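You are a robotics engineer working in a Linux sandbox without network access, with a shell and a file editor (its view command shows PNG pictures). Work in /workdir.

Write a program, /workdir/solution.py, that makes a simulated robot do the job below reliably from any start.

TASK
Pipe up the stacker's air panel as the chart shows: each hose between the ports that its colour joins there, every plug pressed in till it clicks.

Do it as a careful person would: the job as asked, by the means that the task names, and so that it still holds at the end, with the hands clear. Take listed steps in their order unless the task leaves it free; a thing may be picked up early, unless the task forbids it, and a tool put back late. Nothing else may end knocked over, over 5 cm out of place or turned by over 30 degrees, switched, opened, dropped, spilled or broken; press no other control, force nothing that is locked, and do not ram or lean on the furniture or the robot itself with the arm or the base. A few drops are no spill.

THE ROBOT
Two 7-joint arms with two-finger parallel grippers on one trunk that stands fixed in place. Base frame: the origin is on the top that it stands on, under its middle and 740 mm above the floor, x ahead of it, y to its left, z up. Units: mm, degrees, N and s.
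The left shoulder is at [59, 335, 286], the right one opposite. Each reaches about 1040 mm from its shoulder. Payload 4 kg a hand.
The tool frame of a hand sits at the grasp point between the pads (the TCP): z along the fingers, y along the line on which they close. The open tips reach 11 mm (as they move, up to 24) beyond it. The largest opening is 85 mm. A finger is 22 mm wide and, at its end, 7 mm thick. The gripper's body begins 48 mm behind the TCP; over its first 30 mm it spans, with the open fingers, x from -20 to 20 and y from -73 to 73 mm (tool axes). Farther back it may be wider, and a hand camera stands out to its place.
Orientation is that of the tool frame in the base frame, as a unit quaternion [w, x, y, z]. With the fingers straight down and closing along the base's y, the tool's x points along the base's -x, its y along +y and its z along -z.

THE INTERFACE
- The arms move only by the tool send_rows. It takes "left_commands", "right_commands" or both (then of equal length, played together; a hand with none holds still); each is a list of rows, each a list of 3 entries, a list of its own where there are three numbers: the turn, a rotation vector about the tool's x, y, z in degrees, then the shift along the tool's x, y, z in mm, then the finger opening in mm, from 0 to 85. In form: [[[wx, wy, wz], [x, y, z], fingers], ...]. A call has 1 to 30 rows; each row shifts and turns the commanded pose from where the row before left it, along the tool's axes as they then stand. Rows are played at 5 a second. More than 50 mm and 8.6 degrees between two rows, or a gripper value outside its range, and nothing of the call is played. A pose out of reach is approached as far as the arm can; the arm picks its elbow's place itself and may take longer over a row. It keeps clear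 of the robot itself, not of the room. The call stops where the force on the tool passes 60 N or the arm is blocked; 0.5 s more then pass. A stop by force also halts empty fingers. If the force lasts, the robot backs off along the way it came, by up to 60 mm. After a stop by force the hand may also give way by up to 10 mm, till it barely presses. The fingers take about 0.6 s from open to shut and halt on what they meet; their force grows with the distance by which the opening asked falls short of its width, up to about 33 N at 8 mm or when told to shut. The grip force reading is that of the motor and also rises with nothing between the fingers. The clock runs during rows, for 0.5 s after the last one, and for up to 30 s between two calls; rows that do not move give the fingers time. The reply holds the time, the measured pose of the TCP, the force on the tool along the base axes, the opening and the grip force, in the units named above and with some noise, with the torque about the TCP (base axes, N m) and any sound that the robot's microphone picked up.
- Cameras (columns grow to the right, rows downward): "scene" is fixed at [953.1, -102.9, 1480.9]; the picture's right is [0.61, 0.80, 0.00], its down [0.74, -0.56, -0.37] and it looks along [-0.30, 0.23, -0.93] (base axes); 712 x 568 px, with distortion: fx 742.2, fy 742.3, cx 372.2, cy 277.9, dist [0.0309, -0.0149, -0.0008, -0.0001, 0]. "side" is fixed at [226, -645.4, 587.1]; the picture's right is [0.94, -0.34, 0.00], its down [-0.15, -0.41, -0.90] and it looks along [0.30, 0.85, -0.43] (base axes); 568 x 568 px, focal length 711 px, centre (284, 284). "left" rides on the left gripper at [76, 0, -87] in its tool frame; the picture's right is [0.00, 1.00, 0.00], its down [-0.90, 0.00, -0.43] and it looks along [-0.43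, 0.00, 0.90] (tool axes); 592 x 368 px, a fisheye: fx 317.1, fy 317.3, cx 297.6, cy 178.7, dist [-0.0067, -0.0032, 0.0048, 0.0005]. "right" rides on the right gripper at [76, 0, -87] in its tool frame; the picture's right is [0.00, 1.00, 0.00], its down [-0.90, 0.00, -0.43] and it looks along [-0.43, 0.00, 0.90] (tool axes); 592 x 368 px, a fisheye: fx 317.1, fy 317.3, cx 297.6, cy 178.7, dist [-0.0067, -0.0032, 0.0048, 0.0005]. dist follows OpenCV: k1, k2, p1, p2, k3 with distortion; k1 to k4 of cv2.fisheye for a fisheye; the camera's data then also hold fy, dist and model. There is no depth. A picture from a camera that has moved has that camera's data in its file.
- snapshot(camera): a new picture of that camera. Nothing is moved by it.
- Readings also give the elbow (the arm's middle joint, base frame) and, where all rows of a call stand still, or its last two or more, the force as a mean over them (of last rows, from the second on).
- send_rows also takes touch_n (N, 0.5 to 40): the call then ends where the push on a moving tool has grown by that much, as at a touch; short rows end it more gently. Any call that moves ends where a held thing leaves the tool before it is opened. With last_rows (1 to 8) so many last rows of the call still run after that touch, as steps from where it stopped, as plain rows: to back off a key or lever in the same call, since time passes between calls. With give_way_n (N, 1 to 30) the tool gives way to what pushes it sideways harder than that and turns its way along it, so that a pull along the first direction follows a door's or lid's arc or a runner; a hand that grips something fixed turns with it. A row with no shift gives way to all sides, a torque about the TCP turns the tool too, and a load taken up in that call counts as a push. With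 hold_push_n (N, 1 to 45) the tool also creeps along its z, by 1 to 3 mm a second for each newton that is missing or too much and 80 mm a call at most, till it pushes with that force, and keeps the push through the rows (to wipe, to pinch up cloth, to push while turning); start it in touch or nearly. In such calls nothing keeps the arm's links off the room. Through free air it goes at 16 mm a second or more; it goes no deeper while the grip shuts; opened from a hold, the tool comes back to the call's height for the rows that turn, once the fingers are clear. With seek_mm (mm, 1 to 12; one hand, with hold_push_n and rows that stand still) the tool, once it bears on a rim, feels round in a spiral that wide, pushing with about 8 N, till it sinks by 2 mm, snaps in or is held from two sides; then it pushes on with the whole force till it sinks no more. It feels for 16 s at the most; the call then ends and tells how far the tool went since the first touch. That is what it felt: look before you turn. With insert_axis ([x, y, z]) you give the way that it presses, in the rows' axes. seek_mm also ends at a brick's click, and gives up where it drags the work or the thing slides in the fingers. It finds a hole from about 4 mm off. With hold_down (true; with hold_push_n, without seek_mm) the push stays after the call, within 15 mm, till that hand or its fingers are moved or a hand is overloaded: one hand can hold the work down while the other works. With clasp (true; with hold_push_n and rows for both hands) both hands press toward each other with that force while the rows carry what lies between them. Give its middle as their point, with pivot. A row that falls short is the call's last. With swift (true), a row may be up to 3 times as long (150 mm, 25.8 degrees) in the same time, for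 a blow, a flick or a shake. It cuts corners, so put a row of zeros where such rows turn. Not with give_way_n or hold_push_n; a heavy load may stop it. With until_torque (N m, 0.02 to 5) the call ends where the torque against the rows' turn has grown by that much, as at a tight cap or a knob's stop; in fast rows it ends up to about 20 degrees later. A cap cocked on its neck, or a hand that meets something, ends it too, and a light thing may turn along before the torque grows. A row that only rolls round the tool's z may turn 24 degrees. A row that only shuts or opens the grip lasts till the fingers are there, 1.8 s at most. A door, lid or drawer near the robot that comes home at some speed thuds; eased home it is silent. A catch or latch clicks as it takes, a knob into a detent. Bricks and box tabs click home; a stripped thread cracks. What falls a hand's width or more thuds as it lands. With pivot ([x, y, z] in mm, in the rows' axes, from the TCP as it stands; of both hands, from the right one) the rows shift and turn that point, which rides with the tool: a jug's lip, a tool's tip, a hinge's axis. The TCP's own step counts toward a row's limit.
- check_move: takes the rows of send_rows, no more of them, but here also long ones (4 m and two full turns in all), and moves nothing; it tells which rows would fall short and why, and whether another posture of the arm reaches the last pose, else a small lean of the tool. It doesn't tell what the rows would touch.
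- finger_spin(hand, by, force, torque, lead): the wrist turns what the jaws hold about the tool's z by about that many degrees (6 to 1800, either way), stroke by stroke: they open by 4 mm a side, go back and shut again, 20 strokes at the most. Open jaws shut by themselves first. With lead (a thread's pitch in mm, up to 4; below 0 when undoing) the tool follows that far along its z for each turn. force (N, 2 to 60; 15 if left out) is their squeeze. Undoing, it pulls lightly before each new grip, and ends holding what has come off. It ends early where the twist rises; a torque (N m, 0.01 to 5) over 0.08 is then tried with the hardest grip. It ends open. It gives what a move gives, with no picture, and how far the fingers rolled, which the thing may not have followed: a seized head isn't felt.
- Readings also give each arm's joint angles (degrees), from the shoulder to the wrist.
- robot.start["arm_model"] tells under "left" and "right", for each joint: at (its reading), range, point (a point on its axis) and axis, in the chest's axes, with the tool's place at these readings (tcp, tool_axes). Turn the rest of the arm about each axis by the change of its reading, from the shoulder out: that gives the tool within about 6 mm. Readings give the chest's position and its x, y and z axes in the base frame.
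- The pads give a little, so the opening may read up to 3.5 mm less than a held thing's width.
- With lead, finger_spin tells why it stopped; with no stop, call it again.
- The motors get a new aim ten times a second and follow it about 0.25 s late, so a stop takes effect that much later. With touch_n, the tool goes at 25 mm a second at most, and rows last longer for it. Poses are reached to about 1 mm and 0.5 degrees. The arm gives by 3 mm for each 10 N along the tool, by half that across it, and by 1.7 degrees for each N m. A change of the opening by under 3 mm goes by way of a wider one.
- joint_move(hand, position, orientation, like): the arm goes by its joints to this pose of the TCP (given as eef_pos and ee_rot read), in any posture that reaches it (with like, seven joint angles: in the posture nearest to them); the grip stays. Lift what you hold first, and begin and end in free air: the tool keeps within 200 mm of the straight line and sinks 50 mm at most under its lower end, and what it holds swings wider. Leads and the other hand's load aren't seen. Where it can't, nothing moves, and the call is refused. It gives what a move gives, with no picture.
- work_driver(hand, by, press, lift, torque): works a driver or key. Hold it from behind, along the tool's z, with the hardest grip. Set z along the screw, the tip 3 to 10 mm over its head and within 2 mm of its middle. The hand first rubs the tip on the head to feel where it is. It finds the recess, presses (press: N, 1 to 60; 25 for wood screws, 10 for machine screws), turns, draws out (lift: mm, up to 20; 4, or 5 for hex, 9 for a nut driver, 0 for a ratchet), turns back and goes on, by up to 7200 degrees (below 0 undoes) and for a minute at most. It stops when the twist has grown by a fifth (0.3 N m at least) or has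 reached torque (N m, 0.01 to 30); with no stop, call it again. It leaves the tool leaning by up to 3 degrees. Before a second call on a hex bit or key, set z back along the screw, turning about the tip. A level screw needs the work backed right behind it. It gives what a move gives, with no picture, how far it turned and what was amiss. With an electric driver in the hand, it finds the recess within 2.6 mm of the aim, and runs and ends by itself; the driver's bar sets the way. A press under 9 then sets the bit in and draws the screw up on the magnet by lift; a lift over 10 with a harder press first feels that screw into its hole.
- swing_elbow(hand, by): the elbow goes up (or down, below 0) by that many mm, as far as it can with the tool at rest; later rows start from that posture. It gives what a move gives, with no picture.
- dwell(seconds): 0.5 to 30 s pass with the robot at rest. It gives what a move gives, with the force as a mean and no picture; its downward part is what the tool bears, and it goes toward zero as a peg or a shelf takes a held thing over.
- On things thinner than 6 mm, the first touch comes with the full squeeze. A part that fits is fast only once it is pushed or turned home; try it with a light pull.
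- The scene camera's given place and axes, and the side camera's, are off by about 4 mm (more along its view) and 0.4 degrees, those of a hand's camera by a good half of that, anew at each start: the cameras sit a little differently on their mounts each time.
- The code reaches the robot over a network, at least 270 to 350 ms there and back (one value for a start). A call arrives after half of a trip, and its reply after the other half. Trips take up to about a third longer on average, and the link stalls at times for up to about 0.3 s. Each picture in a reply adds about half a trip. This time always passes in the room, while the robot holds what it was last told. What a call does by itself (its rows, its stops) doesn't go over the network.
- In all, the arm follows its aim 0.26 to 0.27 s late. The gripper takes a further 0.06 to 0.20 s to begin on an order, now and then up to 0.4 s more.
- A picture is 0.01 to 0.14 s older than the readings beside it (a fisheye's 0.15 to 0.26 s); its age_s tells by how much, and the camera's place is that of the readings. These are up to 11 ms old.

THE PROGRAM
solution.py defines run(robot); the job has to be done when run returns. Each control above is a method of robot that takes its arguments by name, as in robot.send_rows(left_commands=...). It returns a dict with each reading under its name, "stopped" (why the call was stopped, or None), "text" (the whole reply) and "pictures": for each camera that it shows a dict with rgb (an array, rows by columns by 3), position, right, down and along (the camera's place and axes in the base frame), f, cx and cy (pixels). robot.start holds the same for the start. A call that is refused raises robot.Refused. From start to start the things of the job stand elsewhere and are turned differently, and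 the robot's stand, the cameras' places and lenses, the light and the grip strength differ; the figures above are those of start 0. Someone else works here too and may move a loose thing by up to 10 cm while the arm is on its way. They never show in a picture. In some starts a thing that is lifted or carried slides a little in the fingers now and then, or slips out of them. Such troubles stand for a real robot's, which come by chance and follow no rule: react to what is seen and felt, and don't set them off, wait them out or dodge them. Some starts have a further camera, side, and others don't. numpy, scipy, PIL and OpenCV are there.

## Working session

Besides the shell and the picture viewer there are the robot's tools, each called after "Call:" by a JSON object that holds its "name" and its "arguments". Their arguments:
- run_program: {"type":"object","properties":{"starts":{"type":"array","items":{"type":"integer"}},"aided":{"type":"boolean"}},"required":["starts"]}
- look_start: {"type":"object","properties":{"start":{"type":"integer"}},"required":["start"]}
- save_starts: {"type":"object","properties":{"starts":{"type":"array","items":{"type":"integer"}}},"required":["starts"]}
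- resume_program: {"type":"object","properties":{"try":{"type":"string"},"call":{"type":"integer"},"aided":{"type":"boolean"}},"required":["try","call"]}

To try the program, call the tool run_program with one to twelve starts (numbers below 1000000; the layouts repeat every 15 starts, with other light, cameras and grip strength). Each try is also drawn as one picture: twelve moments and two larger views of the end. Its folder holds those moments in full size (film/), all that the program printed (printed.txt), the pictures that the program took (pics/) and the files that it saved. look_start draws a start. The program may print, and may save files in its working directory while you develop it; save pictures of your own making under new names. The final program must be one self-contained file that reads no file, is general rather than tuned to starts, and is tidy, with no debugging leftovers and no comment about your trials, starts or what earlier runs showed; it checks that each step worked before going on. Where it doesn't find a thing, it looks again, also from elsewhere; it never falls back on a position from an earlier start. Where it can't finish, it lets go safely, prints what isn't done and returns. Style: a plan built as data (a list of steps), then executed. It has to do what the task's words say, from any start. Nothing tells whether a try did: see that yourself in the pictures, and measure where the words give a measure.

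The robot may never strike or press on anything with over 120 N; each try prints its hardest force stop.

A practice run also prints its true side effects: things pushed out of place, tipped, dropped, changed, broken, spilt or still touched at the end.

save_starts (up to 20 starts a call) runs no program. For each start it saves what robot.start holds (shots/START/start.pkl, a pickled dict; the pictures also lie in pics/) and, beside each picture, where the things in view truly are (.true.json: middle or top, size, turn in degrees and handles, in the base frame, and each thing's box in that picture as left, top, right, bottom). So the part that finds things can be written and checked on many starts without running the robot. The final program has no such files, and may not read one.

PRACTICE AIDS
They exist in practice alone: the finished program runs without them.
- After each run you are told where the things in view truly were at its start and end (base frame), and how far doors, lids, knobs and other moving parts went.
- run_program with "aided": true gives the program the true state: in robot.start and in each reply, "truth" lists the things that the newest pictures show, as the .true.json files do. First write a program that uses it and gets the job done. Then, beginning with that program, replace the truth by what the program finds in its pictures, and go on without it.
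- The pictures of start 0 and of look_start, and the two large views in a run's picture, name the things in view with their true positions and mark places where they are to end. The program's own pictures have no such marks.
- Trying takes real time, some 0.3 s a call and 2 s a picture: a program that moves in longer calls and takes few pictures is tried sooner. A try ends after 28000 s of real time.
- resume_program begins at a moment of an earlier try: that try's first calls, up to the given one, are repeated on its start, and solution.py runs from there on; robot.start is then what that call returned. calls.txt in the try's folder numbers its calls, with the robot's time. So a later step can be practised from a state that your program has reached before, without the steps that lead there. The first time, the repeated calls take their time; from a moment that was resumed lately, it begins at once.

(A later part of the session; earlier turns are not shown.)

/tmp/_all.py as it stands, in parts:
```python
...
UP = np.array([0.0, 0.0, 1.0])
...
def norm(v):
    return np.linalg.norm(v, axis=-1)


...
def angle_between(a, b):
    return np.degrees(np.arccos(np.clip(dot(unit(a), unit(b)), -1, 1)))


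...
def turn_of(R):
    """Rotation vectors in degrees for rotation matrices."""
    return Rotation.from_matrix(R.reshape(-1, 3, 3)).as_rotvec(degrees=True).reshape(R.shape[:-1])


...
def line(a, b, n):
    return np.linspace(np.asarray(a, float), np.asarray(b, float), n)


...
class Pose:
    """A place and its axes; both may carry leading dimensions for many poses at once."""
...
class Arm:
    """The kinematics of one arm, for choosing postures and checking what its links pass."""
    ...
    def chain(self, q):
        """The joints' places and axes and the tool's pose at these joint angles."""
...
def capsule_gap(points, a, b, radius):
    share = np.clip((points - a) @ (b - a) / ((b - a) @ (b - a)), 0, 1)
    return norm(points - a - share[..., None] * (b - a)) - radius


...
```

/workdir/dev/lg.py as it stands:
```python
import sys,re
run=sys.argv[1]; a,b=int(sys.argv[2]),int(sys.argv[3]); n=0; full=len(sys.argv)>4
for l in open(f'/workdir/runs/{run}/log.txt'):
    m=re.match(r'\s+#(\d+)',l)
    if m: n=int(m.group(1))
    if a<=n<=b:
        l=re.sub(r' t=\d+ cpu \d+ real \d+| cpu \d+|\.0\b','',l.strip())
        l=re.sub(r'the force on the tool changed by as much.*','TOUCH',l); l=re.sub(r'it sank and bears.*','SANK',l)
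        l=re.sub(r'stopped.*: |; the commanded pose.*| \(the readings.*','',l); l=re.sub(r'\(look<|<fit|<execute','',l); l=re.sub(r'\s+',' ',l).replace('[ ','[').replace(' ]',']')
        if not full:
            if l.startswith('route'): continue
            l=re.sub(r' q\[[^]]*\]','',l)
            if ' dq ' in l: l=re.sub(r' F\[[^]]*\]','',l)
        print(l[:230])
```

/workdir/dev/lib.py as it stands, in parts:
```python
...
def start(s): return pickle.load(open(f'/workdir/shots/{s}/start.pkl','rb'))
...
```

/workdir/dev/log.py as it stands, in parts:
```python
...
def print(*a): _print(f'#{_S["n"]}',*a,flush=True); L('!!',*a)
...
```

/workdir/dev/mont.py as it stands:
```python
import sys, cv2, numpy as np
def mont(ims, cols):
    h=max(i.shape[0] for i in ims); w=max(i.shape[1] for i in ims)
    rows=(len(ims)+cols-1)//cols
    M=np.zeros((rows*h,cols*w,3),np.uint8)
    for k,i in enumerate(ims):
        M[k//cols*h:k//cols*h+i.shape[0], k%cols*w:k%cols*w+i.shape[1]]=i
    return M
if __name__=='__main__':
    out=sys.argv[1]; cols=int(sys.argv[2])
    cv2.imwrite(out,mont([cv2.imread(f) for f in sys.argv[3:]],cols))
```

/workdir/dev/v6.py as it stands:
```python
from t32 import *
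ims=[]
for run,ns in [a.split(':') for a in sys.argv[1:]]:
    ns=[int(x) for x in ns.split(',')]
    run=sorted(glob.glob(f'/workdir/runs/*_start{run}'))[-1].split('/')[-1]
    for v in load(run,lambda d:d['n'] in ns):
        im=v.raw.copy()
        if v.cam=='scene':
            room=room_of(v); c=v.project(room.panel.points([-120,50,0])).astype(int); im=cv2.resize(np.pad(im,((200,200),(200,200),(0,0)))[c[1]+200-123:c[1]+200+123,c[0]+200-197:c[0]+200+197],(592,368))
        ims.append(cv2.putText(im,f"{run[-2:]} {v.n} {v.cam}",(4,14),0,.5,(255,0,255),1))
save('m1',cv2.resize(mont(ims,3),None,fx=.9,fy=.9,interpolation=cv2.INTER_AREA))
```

```bash
cd /workdir/dev; export OMP_NUM_THREADS=1 OPENBLAS_NUM_THREADS=1; cat > s9.py <<'EOF'
from lib import *
import re
s=start(11); ch=Pose(np.array(s['chest position']),np.array(s['chest axes']).T); arm=Arm(s['arm_model']['left'],ch)
def feat(a,b):
    q=line(np.array(a,float),np.array(b,float),21); pl,ax,T=arm.chain(q); p=T.p
    strays=capsule_gap(p,p[0],p[-1]+1e-3,0).max(); sinks=min(p[0,2],p[-1,2])-p[:,2].min()
    lin=norm(p-line(p[0],p[-1],21)).max()
    return dict(z0=p[0,2],z1=p[-1,2],strays=strays,lin=lin,sinks=sinks,len=norm(p[-1]-p[0]),tilt=angle_between(T.R[:,:,2],-UP).max(),elb=norm(pl[:,3,:2]).min(),wz=pl[:,5,2].min(), turn=norm(turn_of(T.R[0].T@T.R[-1])))
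def show(t,a,b): print(t,{k:round(float(v)) for k,v in feat(a,b).items()})
if __name__=='__main__':
    show('100',[37,34,5,106,-112,-17,-86],[32,33,27,113,-51,36,-88])
    show('502',[33,36,27,90,-101,-20,-53],[25,8,75,113,-49,73,-12])
    for a,b,c in (([37,34,5,106,-112,-17,-86],[32,33,27,113,-51,36,-88],[8,44,-4,111,-95,-6,-59]),([33,36,27,90,-101,-20,-53],[25,8,75,113,-49,73,-12],[-68,34,-75,104,-132,-31,57])):
        a,b,c=map(lambda v:np.array(v,float),(a,b,c)); G=arm.chain(b)[2]; print('goal',G.p,G.R[:,2])
        for f in np.arange(1,4,.25):
            T=arm.chain(a+f*(c-a))[2]; print(f,(a+f*(c-a)).round(),T.p.round(),round(norm(T.p-G.p)),round(norm(turn_of(T.R.T@G.R))))
    for l in os.popen('grep -h "refused joint" ../runs/017_*/log.txt'):
        m=re.search(r'from \[(.*?)\] to \[(.*?)\] w(\S+)',l); show('ref w'+m.group(3),m.group(1).split(),m.group(2).split())
EOF
python3 s9.py; grep -rh "refused" ../runs/017_start1*/calls.txt | cut -c1-400 | sort | uniq -c | sort -rn | head -5
```

```text
100 {'z0': 150, 'z1': 97, 'strays': 15, 'lin': 67, 'sinks': 0, 'len': 149, 'tilt': 40, 'elb': 317, 'wz': 390, 'turn': 55}
502 {'z0': 317, 'z1': 326, 'strays': 73, 'lin': 102, 'sinks': 0, 'len': 372, 'tilt': 63, 'elb': 330, 'wz': 458, 'turn': 68}
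goal [502.3  160.37  96.55] [ 0.15 -0.25 -0.95]
1.0 [  8.  44.  -4. 111. -95.  -6. -59.] [606. 245.  23.] 152 30
1.25 [  1.  46.  -6. 112. -91.  -3. -52.] [588. 278.  -4.] 177 24
1.5 [ -6.  49.  -8. 114. -86.  -0. -46.] [566. 305. -27.] 201 18
1.75 [-14.  52. -11. 115. -82.   2. -39.] [542. 327. -47.] 224 12
2.0 [-21.  54. -13. 116. -78.   5. -32.] [515. 343. -62.] 243 6
2.25 [-28.  56. -15. 117. -74.   8. -25.] [489. 354. -73.] 257 4
2.5 [-36.  59. -18. 118. -70.  10. -18.] [464. 359. -78.] 268 9
2.75 [-43.  62. -20. 120. -65.  13. -12.] [441. 361. -79.] 273 16
3.0 [-50.  64. -22. 121. -61.  16.  -5.] [420. 359. -73.] 274 23
3.25 [-57.  66. -24. 122. -57.  19.   2.] [403. 356. -63.] 272 31
3.5 [-64.  69. -26. 124. -52.  22.   8.] [389. 353. -48.] 266 39
3.75 [-72.  72. -29. 125. -48.  24.  15.] [377. 350. -29.] 260 47
goal [444.37 413.27 326.47] [ 0.47 -0.4  -0.78]
1.0 [ -68.   34.  -75.  104. -132.  -31.   57.] [616. 429. 298.] 175 23
1.25 [ -93.   34. -100.  108. -140.  -34.   84.] [558. 432. 386.] 130 25
1.5 [-118.   33. -126.  111. -148.  -36.  112.] [492. 414. 460.] 142 46
1.75 [-144.   32. -152.  114. -155.  -39.  140.] [432. 373. 496.] 174 73
2.0 [-169.   32. -177.  118. -163.  -42.  167.] [396. 323. 481.] 186 100
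2.25 [-194.   32. -202.  122. -171.  -45.  194.] [380. 286. 420.] 171 125
2.5 [-220.   31. -228.  125. -178.  -48.  222.] [366. 275. 329.] 159 148
2.75 [-245.   30. -254.  128. -186.  -50.  250.] [331. 283. 232.] 197 166
3.0 [-270.   30. -279.  132. -194.  -53.  277.] [269. 287. 153.] 277 180
3.25 [-295.   30. -304.  136. -202.  -56.  304.] [194. 266. 112.] 361 169
3.5 [-320.   29. -330.  139. -210.  -58.  332.] [129. 219. 115.] 427 161
3.75 [-346.   28. -356.  142. -217.  -61.  360.] [ 91. 162. 158.] 465 151
ref w16.1 {'z0': 345, 'z1': 388, 'strays': 94, 'lin': 122, 'sinks': 13, 'len': 129, 'tilt': 55, 'elb': 218, 'wz': 523, 'turn': 172}
ref w15.7 {'z0': 281, 'z1': 389, 'strays': 72, 'lin': 73, 'sinks': 26, 'len': 253, 'tilt': 55, 'elb': 202, 'wz': 543, 'turn': 107}
ref w15.9 {'z0': 444, 'z1': 295, 'strays': 60, 'lin': 96, 'sinks': 13, 'len': 152, 'tilt': 35, 'elb': 377, 'wz': 548, 'turn': 100}
ref w15.4 {'z0': 217, 'z1': 305, 'strays': 119, 'lin': 119, 'sinks': 0, 'len': 255, 'tilt': 50, 'elb': 324, 'wz': 445, 'turn': 45}
ref w15.4 {'z0': 217, 'z1': 293, 'strays': 37, 'lin': 42, 'sinks': 0, 'len': 195, 'tilt': 50, 'elb': 324, 'wz': 445, 'turn': 31}
ref w16.0 {'z0': 344, 'z1': 458, 'strays': 11, 'lin': 18, 'sinks': 0, 'len': 157, 'tilt': 55, 'elb': 306, 'wz': 523, 'turn': 172}
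ref w15.7 {'z0': 410, 'z1': 293, 'strays': 19, 'lin': 19, 'sinks': 0, 'len': 243, 'tilt': 55, 'elb': 256, 'wz': 470, 'turn': 138}
ref w15.7 {'z0': 291, 'z1': 349, 'strays': 53, 'lin': 54, 'sinks': 0, 'len': 316, 'tilt': 55, 'elb': 238, 'wz': 469, 'turn': 174}
ref w15.8 {'z0': 288, 'z1': 342, 'strays': 23, 'lin': 32, 'sinks': 0, 'len': 161, 'tilt': 23, 'elb': 415, 'wz': 572, 'turn': 165}
ref w15.9 {'z0': 229, 'z1': 320, 'strays': 12, 'lin': 60, 'sinks': 0, 'len': 168, 'tilt': 56, 'elb': 394, 'wz': 497, 'turn': 61}
ref w15.9 {'z0': 271, 'z1': 320, 'strays': 5, 'lin': 30, 'sinks': 0, 'len': 74, 'tilt': 55, 'elb': 396, 'wz': 497, 'turn': 42}
ref w15.9 {'z0': 271, 'z1': 323, 'strays': 3, 'lin': 14, 'sinks': 0, 'len': 82, 'tilt': 55, 'elb': 396, 'wz': 500, 'turn': 30}
ref w16.0 {'z0': 168, 'z1': 441, 'strays': 81, 'lin': 89, 'sinks': 0, 'len': 360, 'tilt': 45, 'elb': 495, 'wz': 388, 'turn': 176}
ref w15.5 {'z0': 405, 'z1': 375, 'strays': 37, 'lin': 37, 'sinks': 1, 'len': 246, 'tilt': 45, 'elb': 330, 'wz': 593, 'turn': 139}
ref w16.0 {'z0': 393, 'z1': 548, 'strays': 24, 'lin': 29, 'sinks': 0, 'len': 190, 'tilt': 52, 'elb': 536, 'wz': 696, 'turn': 82}
ref w5.5 {'z0': 352, 'z1': 371, 'strays': 108, 'lin': 116, 'sinks': 0, 'len': 317, 'tilt': 53, 'elb': 273, 'wz': 559, 'turn': 127}
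ref w5.5 {'z0': 386, 'z1': 371, 'strays': 43, 'lin': 43, 'sinks': 0, 'len': 166, 'tilt': 53, 'elb': 273, 'wz': 559, 'turn': 68}
ref w5.5 {'z0': 368, 'z1': 429, 'strays': 80, 'lin': 80, 'sinks': 0, 'len': 322, 'tilt': 67, 'elb': 268, 'wz': 557, 'turn': 105}
ref w5.5 {'z0': 368, 'z1': 445, 'strays': 29, 'lin': 29, 'sinks': 0, 'len': 203, 'tilt': 66, 'elb': 268, 'wz': 557, 'turn': 63}
ref w5.5 {'z0': 403, 'z1': 445, 'strays': 14, 'lin': 14, 'sinks': 0, 'len': 146, 'tilt': 66, 'elb': 293, 'wz': 561, 'turn': 43}
ref w15.9 {'z0': 536, 'z1': 524, 'strays': 70, 'lin': 71, 'sinks': 0, 'len': 255, 'tilt': 82, 'elb': 433, 'wz': 624, 'turn': 34}
ref w15.9 {'z0': 581, 'z1': 524, 'strays': 34, 'lin': 35, 'sinks': 0, 'len': 202, 'tilt': 82, 'elb': 433, 'wz': 624, 'turn': 29}
ref w15.9 {'z0': 581, 'z1': 564, 'strays': 18, 'lin': 18, 'sinks': 0, 'len': 144, 'tilt': 82, 'elb': 454, 'wz': 629, 'turn': 20}
ref w15.9 {'z0': 564, 'z1': 508, 'strays': 27, 'lin': 37, 'sinks': 0, 'len': 84, 'tilt': 80, 'elb': 393, 'wz': 621, 'turn': 14}
ref w15.9 {'z0': 564, 'z1': 556, 'strays': 18, 'lin': 18, 'sinks': 0, 'len': 50, 'tilt': 80, 'elb': 438, 'wz': 628, 'turn': 9}
ref w16.2 {'z0': 173, 'z1': 383, 'strays': 132, 'lin': 186, 'sinks': 0, 'len': 297, 'tilt': 62, 'elb': 321, 'wz': 351, 'turn': 146}
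ref w16.2 {'z0': 432, 'z1': 383, 'strays': 10, 'lin': 17, 'sinks': 0, 'len': 91, 'tilt': 48, 'elb': 331, 'wz': 589, 'turn': 110}
ref w16.2 {'z0': 432, 'z1': 405, 'strays': 7, 'lin': 8, 'sinks': 0, 'len': 60, 'tilt': 35, 'elb': 331, 'wz': 684, 'turn': 60}
ref w15.8 {'z0': 404, 'z1': 353, 'strays': 8, 'lin': 8, 'sinks': 0, 'len': 104, 'tilt': 55, 'elb': 278, 'wz': 583, 'turn': 159}
ref w16.0 {'z0': 362, 'z1': 419, 'strays': 129, 'lin': 129, 'sinks': 0, 'len': 244, 'tilt': 73, 'elb': 320, 'wz': 557, 'turn': 92}
ref w16.0 {'z0': 446, 'z1': 419, 'strays': 41, 'lin': 41, 'sinks': 0, 'len': 171, 'tilt': 73, 'elb': 320, 'wz': 554, 'turn': 50}
ref w16.0 {'z0': 467, 'z1': 419, 'strays': 20, 'lin': 20, 'sinks': 0, 'len': 121, 'tilt': 73, 'elb': 320, 'wz': 556, 'turn': 35}
ref w15.9 {'z0': 405, 'z1': 312, 'strays': 85, 'lin': 85, 'sinks': 0, 'len': 224, 'tilt': 45, 'elb': 136, 'wz': 533, 'turn': 97}
ref w16.0 {'z0': 392, 'z1': 551, 'strays': 25, 'lin': 29, 'sinks': 0, 'len': 192, 'tilt': 52, 'elb': 524, 'wz': 696, 'turn': 80}
ref w15.8 {'z0': 284, 'z1': 462, 'strays': 63, 'lin': 66, 'sinks': 0, 'len': 193, 'tilt': 71, 'elb': 277, 'wz': 429, 'turn': 24}
ref w15.8 {'z0': 284, 'z1': 432, 'strays': 27, 'lin': 33, 'sinks': 0, 'len': 153, 'tilt': 71, 'elb': 318, 'wz': 429, 'turn': 23}
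ref w15.4 {'z0': 474, 'z1': 340, 'strays': 62, 'lin': 64, 'sinks': 13, 'len': 318, 'tilt': 54, 'elb': 375, 'wz': 593, 'turn': 129}
ref w15.4 {'z0': 348, 'z1': 340, 'strays': 19, 'lin': 20, 'sinks': 13, 'len': 143, 'tilt': 35, 'elb': 503, 'wz': 593, 'turn': 70}
ref w16.1 {'z0': 334, 'z1': 362, 'strays': 14, 'lin': 14, 'sinks': 0, 'len': 113, 'tilt': 53, 'elb': 293, 'wz': 519, 'turn': 155}
ref w15.8 {'z0': 406, 'z1': 303, 'strays': 31, 'lin': 39, 'sinks': 0, 'len': 296, 'tilt': 55, 'elb': 194, 'wz': 558, 'turn': 143}
ref w15.8 {'z0': 660, 'z1': 286, 'strays': 95, 'lin': 140, 'sinks': 0, 'len': 460, 'tilt': 86, 'elb': 348, 'wz': 569, 'turn': 97}
ref w15.8 {'z0': 660, 'z1': 526, 'strays': 23, 'lin': 42, 'sinks': 0, 'len': 152, 'tilt': 86, 'elb': 348, 'wz': 625, 'turn': 49}
ref w15.8 {'z0': 660, 'z1': 598, 'strays': 13, 'lin': 22, 'sinks': 0, 'len': 81, 'tilt': 86, 'elb': 348, 'wz': 647, 'turn': 34}
ref w16.0 {'z0': 501, 'z1': 855, 'strays': 83, 'lin': 85, 'sinks': 0, 'len': 378, 'tilt': 104, 'elb': 355, 'wz': 624, 'turn': 77}
ref w16.0 {'z0': 677, 'z1': 855, 'strays': 21, 'lin': 23, 'sinks': 0, 'len': 185, 'tilt': 104, 'elb': 355, 'wz': 674, 'turn': 45}
ref w15.8 {'z0': 283, 'z1': 414, 'strays': 31, 'lin': 41, 'sinks': 0, 'len': 177, 'tilt': 67, 'elb': 360, 'wz': 432, 'turn': 61}
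ref w16.0 {'z0': 288, 'z1': 484, 'strays': 66, 'lin': 68, 'sinks': 0, 'len': 307, 'tilt': 70, 'elb': 318, 'wz': 435, 'turn': 24}
```

```bash
cd /workdir/dev; grep -B1 -h " like " ../runs/017_*/log.txt | cut -c1-170; grep -n "^ *\(98\|99\|100\|101\|501\|502\|503\)\b" ../runs/017_start101/calls.txt | cut -c1-400; grep -h "#50[01] " ../runs/017_start101/log.txt | cut -c1-150;  grep -h "#27[01] " ../runs/016_start76/log.txt | cut -c1-150; grep -h "#32[45] " ../runs/012_start16/log.txt | cut -c1-150; grep -h "#13[56] " ../runs/016_start76/log.txt | cut -c1-150
```

```text
   #99 t=397 cpu 3 real 3 l dq 2  p[618.2  75.2 155.3] q[  37   34    5  106 -112  -17  -86] F[ 0.5 -0.2  0.3] w48.5   
   #100 t=401 cpu 0 real 2 l dq 44 like [ 32  33  27 113 -51  36 -88]  p[604.6 247.6  25.5] q[  8  44  -4 111 -95  -6 -59] F[ 3.8 -8.3 12.6] w50.3   the force on the tool
--
      txt stops so far: 1, the hardest at 65 N
   #502 t=1832 cpu 0 real 2 l dq 150 like [ 25   8  75 113 -49  73 -12]  p[615.7 429.8 298.8] q[ -68   34  -75  104 -132  -31   57] F[ 0.2 -0.4 -0.3] w32.4   the arm was 
98:98 397.0 s joint_move
99:99 400.6 s joint_move
100:100 403.2 s joint_move
101:101 407.1 s send_rows
501:501 1846.4 s snapshot
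502:502 1848.1 s snapshot
503:503 1852.7 s joint_move
   #500 look scene (scene<follow<locate) cpu 1 true [([590.0, 323.0, 59.0], -160.0, 1), ([578.0, 265.0, 30.0], -154.0, 23)]
   #501 t=1827 cpu 2 real 2 l dq 2  p[796.  303.1 323. ] q[  33   36   27   90 -101  -20  -53] F[-0.6 -0.3 -0.6] w32.4   
   #270 t=952 cpu 17 real 12 l dq 1  p[ 506.9 -151.4  254.5] q[  77   35   50   90  126  -40 -137] F[ 0.  -1.1  0.2] w32.4   
   #271 t=957 cpu 0 real 4 l dq 59  p[ 442.4 -119.6   77.4] q[ 104   62   62  110   91  -14 -163] F[ 0.3  0.2 -0.5] w32.4   the arm was blocked; the c
   #324 t=946 cpu 0 real 5 l dq 2  p[ 479.8 -276.3  227.3] q[ 64  39  21  88 -74  23  53] F[-0.3 -0.1 -0.8] w31.5   
   #325 t=949 cpu 0 real 5 l dq 59  p[ 369.  -234.7   25.8] q[ 99  60  44  99 -75   8  16] F[ 0.4 -0.7  1.5] w31.5   the arm was blocked (arm near the
   #135 t=474 cpu 15 real 11 l dq 0  p[605.4 339.1 235.2] q[  40   27   28  107 -129  -36 -102] F[-0.2 -0.3  0. ] w32.2   
   #136 t=481 cpu 0 real 5 l dq 24  p[815.2 464.6 705.6] q[ -5  40  10  75  -1 -71  16] F[ 0.3  0.1 -0.6] w32.2   
```

```bash
cd /workdir/dev; python3 lg.py 017_start101 113 215 | cut -c1-200 | grep -v "in-hand\|^miss\|^txt\| dq \| r rows 0"
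```

```text
#113 l rows 1 p[469.2 180. 52.] F[-0.1 -0.1 -0.1] w15.4
#114 l rows 12 p[454.5 163.7 172.1] F[0.5 0.1 -0.4] w15.4
refused joint_move was refus from [30 21 4 117 -116 -41 -104] to [-19 18 29 105 -64 53 -82] w15.4 p[548.9 295.6 219.7] -> [565. 532.6 306.9]
refused joint_move was refus from [30 21 4 117 -116 -41 -104] to [1 19 19 110 -85 16 -90] w15.4 p[548.9 295.6 219.7] -> [670.2 434.1 294.9]
#122 look left partner<g) true [([671, 491, 172], 148, 8), ([584, 528, 289], 140, 1)]
partner [668.6 491.5 176.2] ax[-2 10 -99] m0.60 v1 az -23 true rel [88.1 -37.1 -120.1] az -23
#124 look left partner<g) true [([671, 491, 172], 148, 8), ([584, 528, 289], 140, 1)]
partner [669.9 491.1 175.3] ax[-3 10 -99] m0.62 v1 az -23 true rel [88.1 -37.1 -120.1] az -23
turn True DOWN from 115 bend 172 finish 5.4
#125 l rows 1 p[565.7 532.5 307.2] F[-0. -0.3 -0.4] w15.4
#128 look left partner<g) true [([676, 486, 250], 141, 8), ([584, 528, 368], 136, 1)]
partner [673.1 485.7 254.2] ax[-2 15 -99] m0.69 v1 az -25 true rel [93.5 -42.6 -120.5] az -25
#130 look left partner<g) true [([676, 486, 250], 141, 8), ([584, 528, 368], 136, 1)]
partner [673.4 485.6 254.] ax[-1 15 -99] m0.70 v1 az -25 true rel [93.5 -42.6 -120.5] az -25
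turn True DOWN from 110 bend 175 finish 5.1
#131 l rows 1 p[565.9 534.2 386.6] F[0.1 0.3 -0.3] w15.4
#134 look left partner<g) true [([676, 486, 250], 141, 8), ([584, 528, 369], 131, 0)]
partner [670.1 487.2 256.] ax[-1 13 -99] m0.70 v1 az -25 true rel [92.7 -42.5 -121.7] az -25
#136 look left partner<g) true [([676, 486, 250], 141, 8), ([584, 528, 369], 131, 0)]
partner [669.6 487.4 256.3] ax[0 12 -99] m0.67 v1 az -25 true rel [92.7 -42.5 -121.7] az -25
turn False DOWN from 110 bend 180 finish 6.7
#137 l rows 24 p[567.2 536.2 111.] F[-1.1 -0.2 0.2] w15.4
#138 look left partner<g) true [([649, 492, 32], 140, 12), ([584, 528, 93], 130, 1)]
partner None true rel [65.5 -36.6 -63.5] az -29
seat tool z [566.1 535.5 86.9]
#139 l rows 3 touch=8 p[565.3 535.4 103.5] F[0.4 1.3 -0.1] w15.4
#140 l rows 7 touch=5 p[566. 535.3 95.6] F[-0.3 -0.9 -0.9] w15.4 TOUCH
#141 l rows 4 hold_=16 seek_=5 p[564.8 534.3 87.8] F[-0.9 0.2 7.3] w16 [[-1.2, -1.3, -5.3]]
#142 l rows 4 hold_=22 p[564.5 534.6 85.3] F[5.4 5.5 16.9] w16 snap
#143 l rows 4 hold_=2 p[564.8 534.7 85.6] F[8.7 5.7 4.] w16
#144 l rows 1 p[564.8 534.8 85.5] F[0. -0.1 0.2] w32.3
#145 l rows 7 touch=7 p[542.1 539.2 149.1] F[-1.3 0.7 0.3] w32.3
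#146 look left press_in<seat_first) true [([648, 493, 32], 141, 8), ([583, 527, 69], 132, 1)]
refresh
#147 l rows 23 touch=7 p[543.7 539.9 380.1] F[0.3 -0.4 0.8] w32.3
#152 look left look_at<look_anew) true [([648, 493, 32], 141, 8), ([583, 527, 69], 132, 1)]
refresh [645.6 496.7 30.3] ax[-5 12 -99] m0.58 v1 err[-2.4 3.9 -3.2] tilt 8/8
#155 look left look_at<look_anew) true [([648, 493, 32], 141, 8), ([583, 527, 69], 132, 1)]
refresh [647.1 492.7 34.7] ax[-5 13 -99] m0.84 v2 err[-1. -0.1 1.2] tilt 8/8
#156 look scene (scene<follow<locate) true [([648, 493, 32], 141, 8), ([583, 527, 69], 132, 1)]
second_plug red left cost 4.1 tilt 55 plug [115.9 79.4 34.7] x-from -180 -> C from 165 bend None top 115 0deg
#158 l rows 10 touch=8 p[627.8 464.5 122.9] F[0.3 -0.5 -0.2] w32.3
#159 look left refresh<g) true [([648, 493, 32], 141, 8), ([583, 527, 69], 132, 1)]
refresh [647.4 493.1 34.3] ax[-5 13 -99] m1.02 v3 err[-0.6 0.3 0.8] tilt 8/8
#160 l rows 7 touch=12 p[635.8 476.1 71.3] F[0.2 0.2 0.4] w32.3
#161 l rows 6 touch=6 p[639. 482.4 49.6] F[0.2 0.5 -0.6] w32.3
#162 l rows 1 p[638.8 482.5 49.7] F[-0.1 0.1 0.2] w16.1
#163 l rows 2 p[638.6 483. 65.1] F[-0.3 -0.4 -0.4] w16.1
#164 l rows 22 touch=9 p[642. 379.3 100.4] F[-0.8 -0.1 0.1] w16.1
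#165 look left <lambda><g) true [([653, 386, 81], 125, 1), ([583, 527, 69], 132, 1)]
seat tool z [642. 380. 77.7]
#166 l rows 2 touch=8 p[642.2 379.5 93.1] F[0. -0.7 -0.4] w16.1
#167 l rows 7 touch=5 p[642.7 380.3 84.8] F[0.7 0.7 -3.8] w16.1 TOUCH
#168 l rows 4 hold_=16 p[642.6 380.3 81.2] F[-6.2 -1.6 11.8] w16.1
#169 l rows 4 hold_=22 p[642.6 379.8 77.2] F[-5.9 -1.5 18.4] w16.1 snap
#170 l rows 4 hold_=2 p[642.8 379.7 77.3] F[1.3 0.9 3.1] w16.1
#171 l rows 1 p[639.7 380. 74.5] F[0.3 0.1 0.8] w32.3
#172 l rows 7 touch=7 p[605. 359.3 131.5] F[-0.1 -0.8 -0.6] w32.3
#173 look left press_in<seat_second) true [([654, 386, 59], 126, 1), ([583, 527, 69], 132, 1)]
#174 look scene (scene<seat_second) true [([654, 386, 59], 126, 1), ([583, 527, 69], 132, 1)]
== fit black 2
refresh
#179 look left look_at<look_anew) true [([685, 418, 59], 80, 1), ([668, 465, 32], 96, 7)]
refresh [667.1 464.9 34.6] ax[10 -6 -99] m0.57 v2 err[-0.8 -0.2 1.2] tilt 7/7
#182 look left look_at<look_anew) true [([685, 418, 59], 80, 1), ([668, 465, 32], 96, 7)]
refresh [667.1 465.1 35.7] ax[11 -4 -99] m0.79 v3 err[-0.8 0. 2.2] tilt 6/7
#183 look scene (scene<follow<locate) true [([685, 418, 59], 80, 1), ([668, 465, 32], 96, 7)]
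second_plug black left cost 35 tilt 65 plug [110.5 45.8 35.7] x-from 30 -> UP from 90 bend None top 221 0deg
#187 look left refresh<g) true [([685, 418, 59], 80, 1), ([668, 465, 32], 96, 7)]
refresh [667. 465. 35.7] ax[11 -4 -99] m0.98 v4 err[-0.9 -0.1 2.3] tilt 7/7
#188 l rows 6 touch=12 p[671.5 494.1 64.3] F[0.2 0.1 -1.] w32.3
#189 l rows 6 touch=6 p[667.8 477.3 54.7] F[0.6 2.9 1.9] w32.3
#190 l rows 1 p[668. 476.4 54.] F[1.4 1.4 2.6] w15.9
#191 l rows 2 p[666.4 476.1 67.7] F[0.8 -0.4 0.4] w15.9
#192 l rows 30 touch=9 p[583.1 532.8 239.4] F[2.8 -1.1 -10.] w15.9 TOUCH
!! fit the black hose: carrying the black plug failed: TOUCH
#193 l rows 23 p[666.2 476.4 80.5] F[0.4 1.4 0.2] w15.9
#194 l rows 7 touch=5 p[668. 475.9 52.7] F[0.5 1. 0.9] w15.9
#195 l rows 1 p[668.2 476.4 54.5] F[1.1 0.9 1.8] w31.6
#196 l rows 7 touch=7 p[679.6 533.7 91.6] F[0.4 0. 0.4] w31.6
== fit black 2
#197 look left refresh<g) true [([685, 418, 59], 80, 0), ([673, 465, 32], 96, 11)]
refresh
#200 look left look_at<look_anew) true [([685, 418, 59], 80, 0), ([673, 464, 32], 94, 8)]
refresh [671.5 464.1 34.] ax[7 -9 -99] m0.66 v2 err[-1.4 0. 0.5] tilt 6/8
#201 look scene (scene<follow<locate) true [([685, 418, 59], 80, 0), ([673, 464, 32], 94, 8)]
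second_plug black left cost 35 tilt 55 plug [113. 41.9 34.] x-from 45 -> UP from 60 bend None top 221 0deg
#203 look left refresh<g) true [([685, 418, 59], 80, 0), ([673, 464, 32], 94, 8)]
refresh [672.1 461. 31.9] ax[10 -6 -99] m0.66 v3 err[-0.7 -3.1 -1.6] tilt 7/8
#204 l rows 7 touch=12 p[670.9 496.7 55.] F[0.3 0.2 0.2] w31.6
#205 l rows 6 touch=6 p[670.9 481.5 51.9] F[0.8 -0.3 1.9] w31.6 TOUCH
#206 l rows 2 touch=12 p[667.8 496.5 52.4] F[0.1 0.2 -0.4] w23.3
#207 l rows 6 touch=10 p[672.5 478.3 50.5] F[0.2 3.9 2.4] w23.3
!! fit the black hose: the fingers met something on their way to the black plug
#208 l rows 1 p[673. 478.1 51.7] F[1. 0.1 1.4] w32.7
#209 l rows 11 touch=7 p[662.1 543.8 133.7] F[-0.7 -0.3 0.3] w32.7
== fit black 2
#210 look left refresh<g) true [([685, 418, 59], 80, 0), ([673, 464, 32], 94, 8)]
refresh
#214 look left look_at<look_anew) true [([685, 418, 59], 80, 0), ([673, 464, 32], 94, 8)]
refresh [671.2 468.9 35.5] ax[4 10 -99] m0.62 v2 err[-1.7 5. 2.] tilt 6/8
```

```bash
cd /workdir/dev; python3 lg.py 017_start101 40 60 | cut -c1-200 | grep -v "in-hand\|^miss\|^txt\| r rows 0"; python3 v6.py 101:84,138,152,156,173,174,179,183,187
```

```text
#40 look scene (scene<follow<locate) true [([522, 640, 11], -14, 68), ([626, 664, 8], -4, 88)]
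first_plug black left cost 9.4 tilt 55 plug [130.8 270.3 13.] x-from 78 -> D from 120 bend -102 top 241 45deg
#41 l rows 1 p[551.8 605.5 117.4] F[-0.1 -0.1 -0.1] w31.9
#42 l dq 0 p[549.8 597.9 92.3] w31.9
#43 look left refresh<g) true [([522, 640, 11], -14, 68), ([626, 664, 8], -4, 88)]
refresh [522.7 638.5 12.4] ax[-51 78 -37] m1.15 v3 err[-0.1 -0.4 0.9] tilt 68/68 | [625.4 661.8 8.4] ax[3 100 -2] m1.07 v3f err[-0.6 -0.7 0.3] tilt 89/88
#44 l rows 7 touch=12 p[534.9 620.8 50.6] F[0.6 1.3 0.9] w31.9
#45 l rows 6 touch=6 p[528.6 630.3 32.7] F[-0.2 0.4 0.2] w31.9
#46 l rows 1 p[528.6 630.2 32.6] F[0.3 -0.2 -0.] w15.9
#47 l rows 17 p[522.3 638.5 264.4] F[0.3 0.9 -0.7] w15.9
#48 l dq 4 p[670.2 421.8 448.5] w15.9
#50 look left partner<g) true [([685, 418, 429], 3, 1), ([768, 411, 312], 0, 10)]
partner [770. 410.8 314.1] ax[-18 -1 -98] m0.74 v1 az -5 true rel [83.3 -6.9 -119.6] az -5
#52 look left partner<g) true [([685, 418, 429], 3, 1), ([768, 411, 312], 0, 10)]
partner [770.4 410.7 313.6] ax[-19 -2 -98] m0.72 v1 az -5 true rel [83.3 -6.9 -119.6] az -5
turn True D from -140 bend -170 finish 10.2
#53 l rows 1 p[670.3 422.1 448.5] F[0. 0. -0.6] w15.9
refused joint_move was refus from [17 27 62 68 -52 77 -125] to [2 48 -20 48 49 94 78] w15.9 p[670.3 422.1 448.5] -> [683.5 403.3 298.4]
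#55 l dq 0 p[625.8 389.1 297.2] w15.9
#56 l dq 2 p[683.5 403.1 298.3] w15.9
#58 look left partner<g) true [([685, 418, 279], 105, 1), ([672, 501, 161], 103, 10)]
partner [671.1 502.3 163.9] ax[6 -16 -99] m0.73 v1 az 99 true rel [-12.8 83. -120.4] az 99
#60 look left partner<g) true [([685, 418, 279], 105, 1), ([672, 501, 161], 103, 10)]
partner [671.1 502.4 163.9] ax[6 -16 -99] m0.75 v1 az 99 true rel [-12.8 83. -120.4] az 99
turn True D from -165 bend -166 finish 5.7
```

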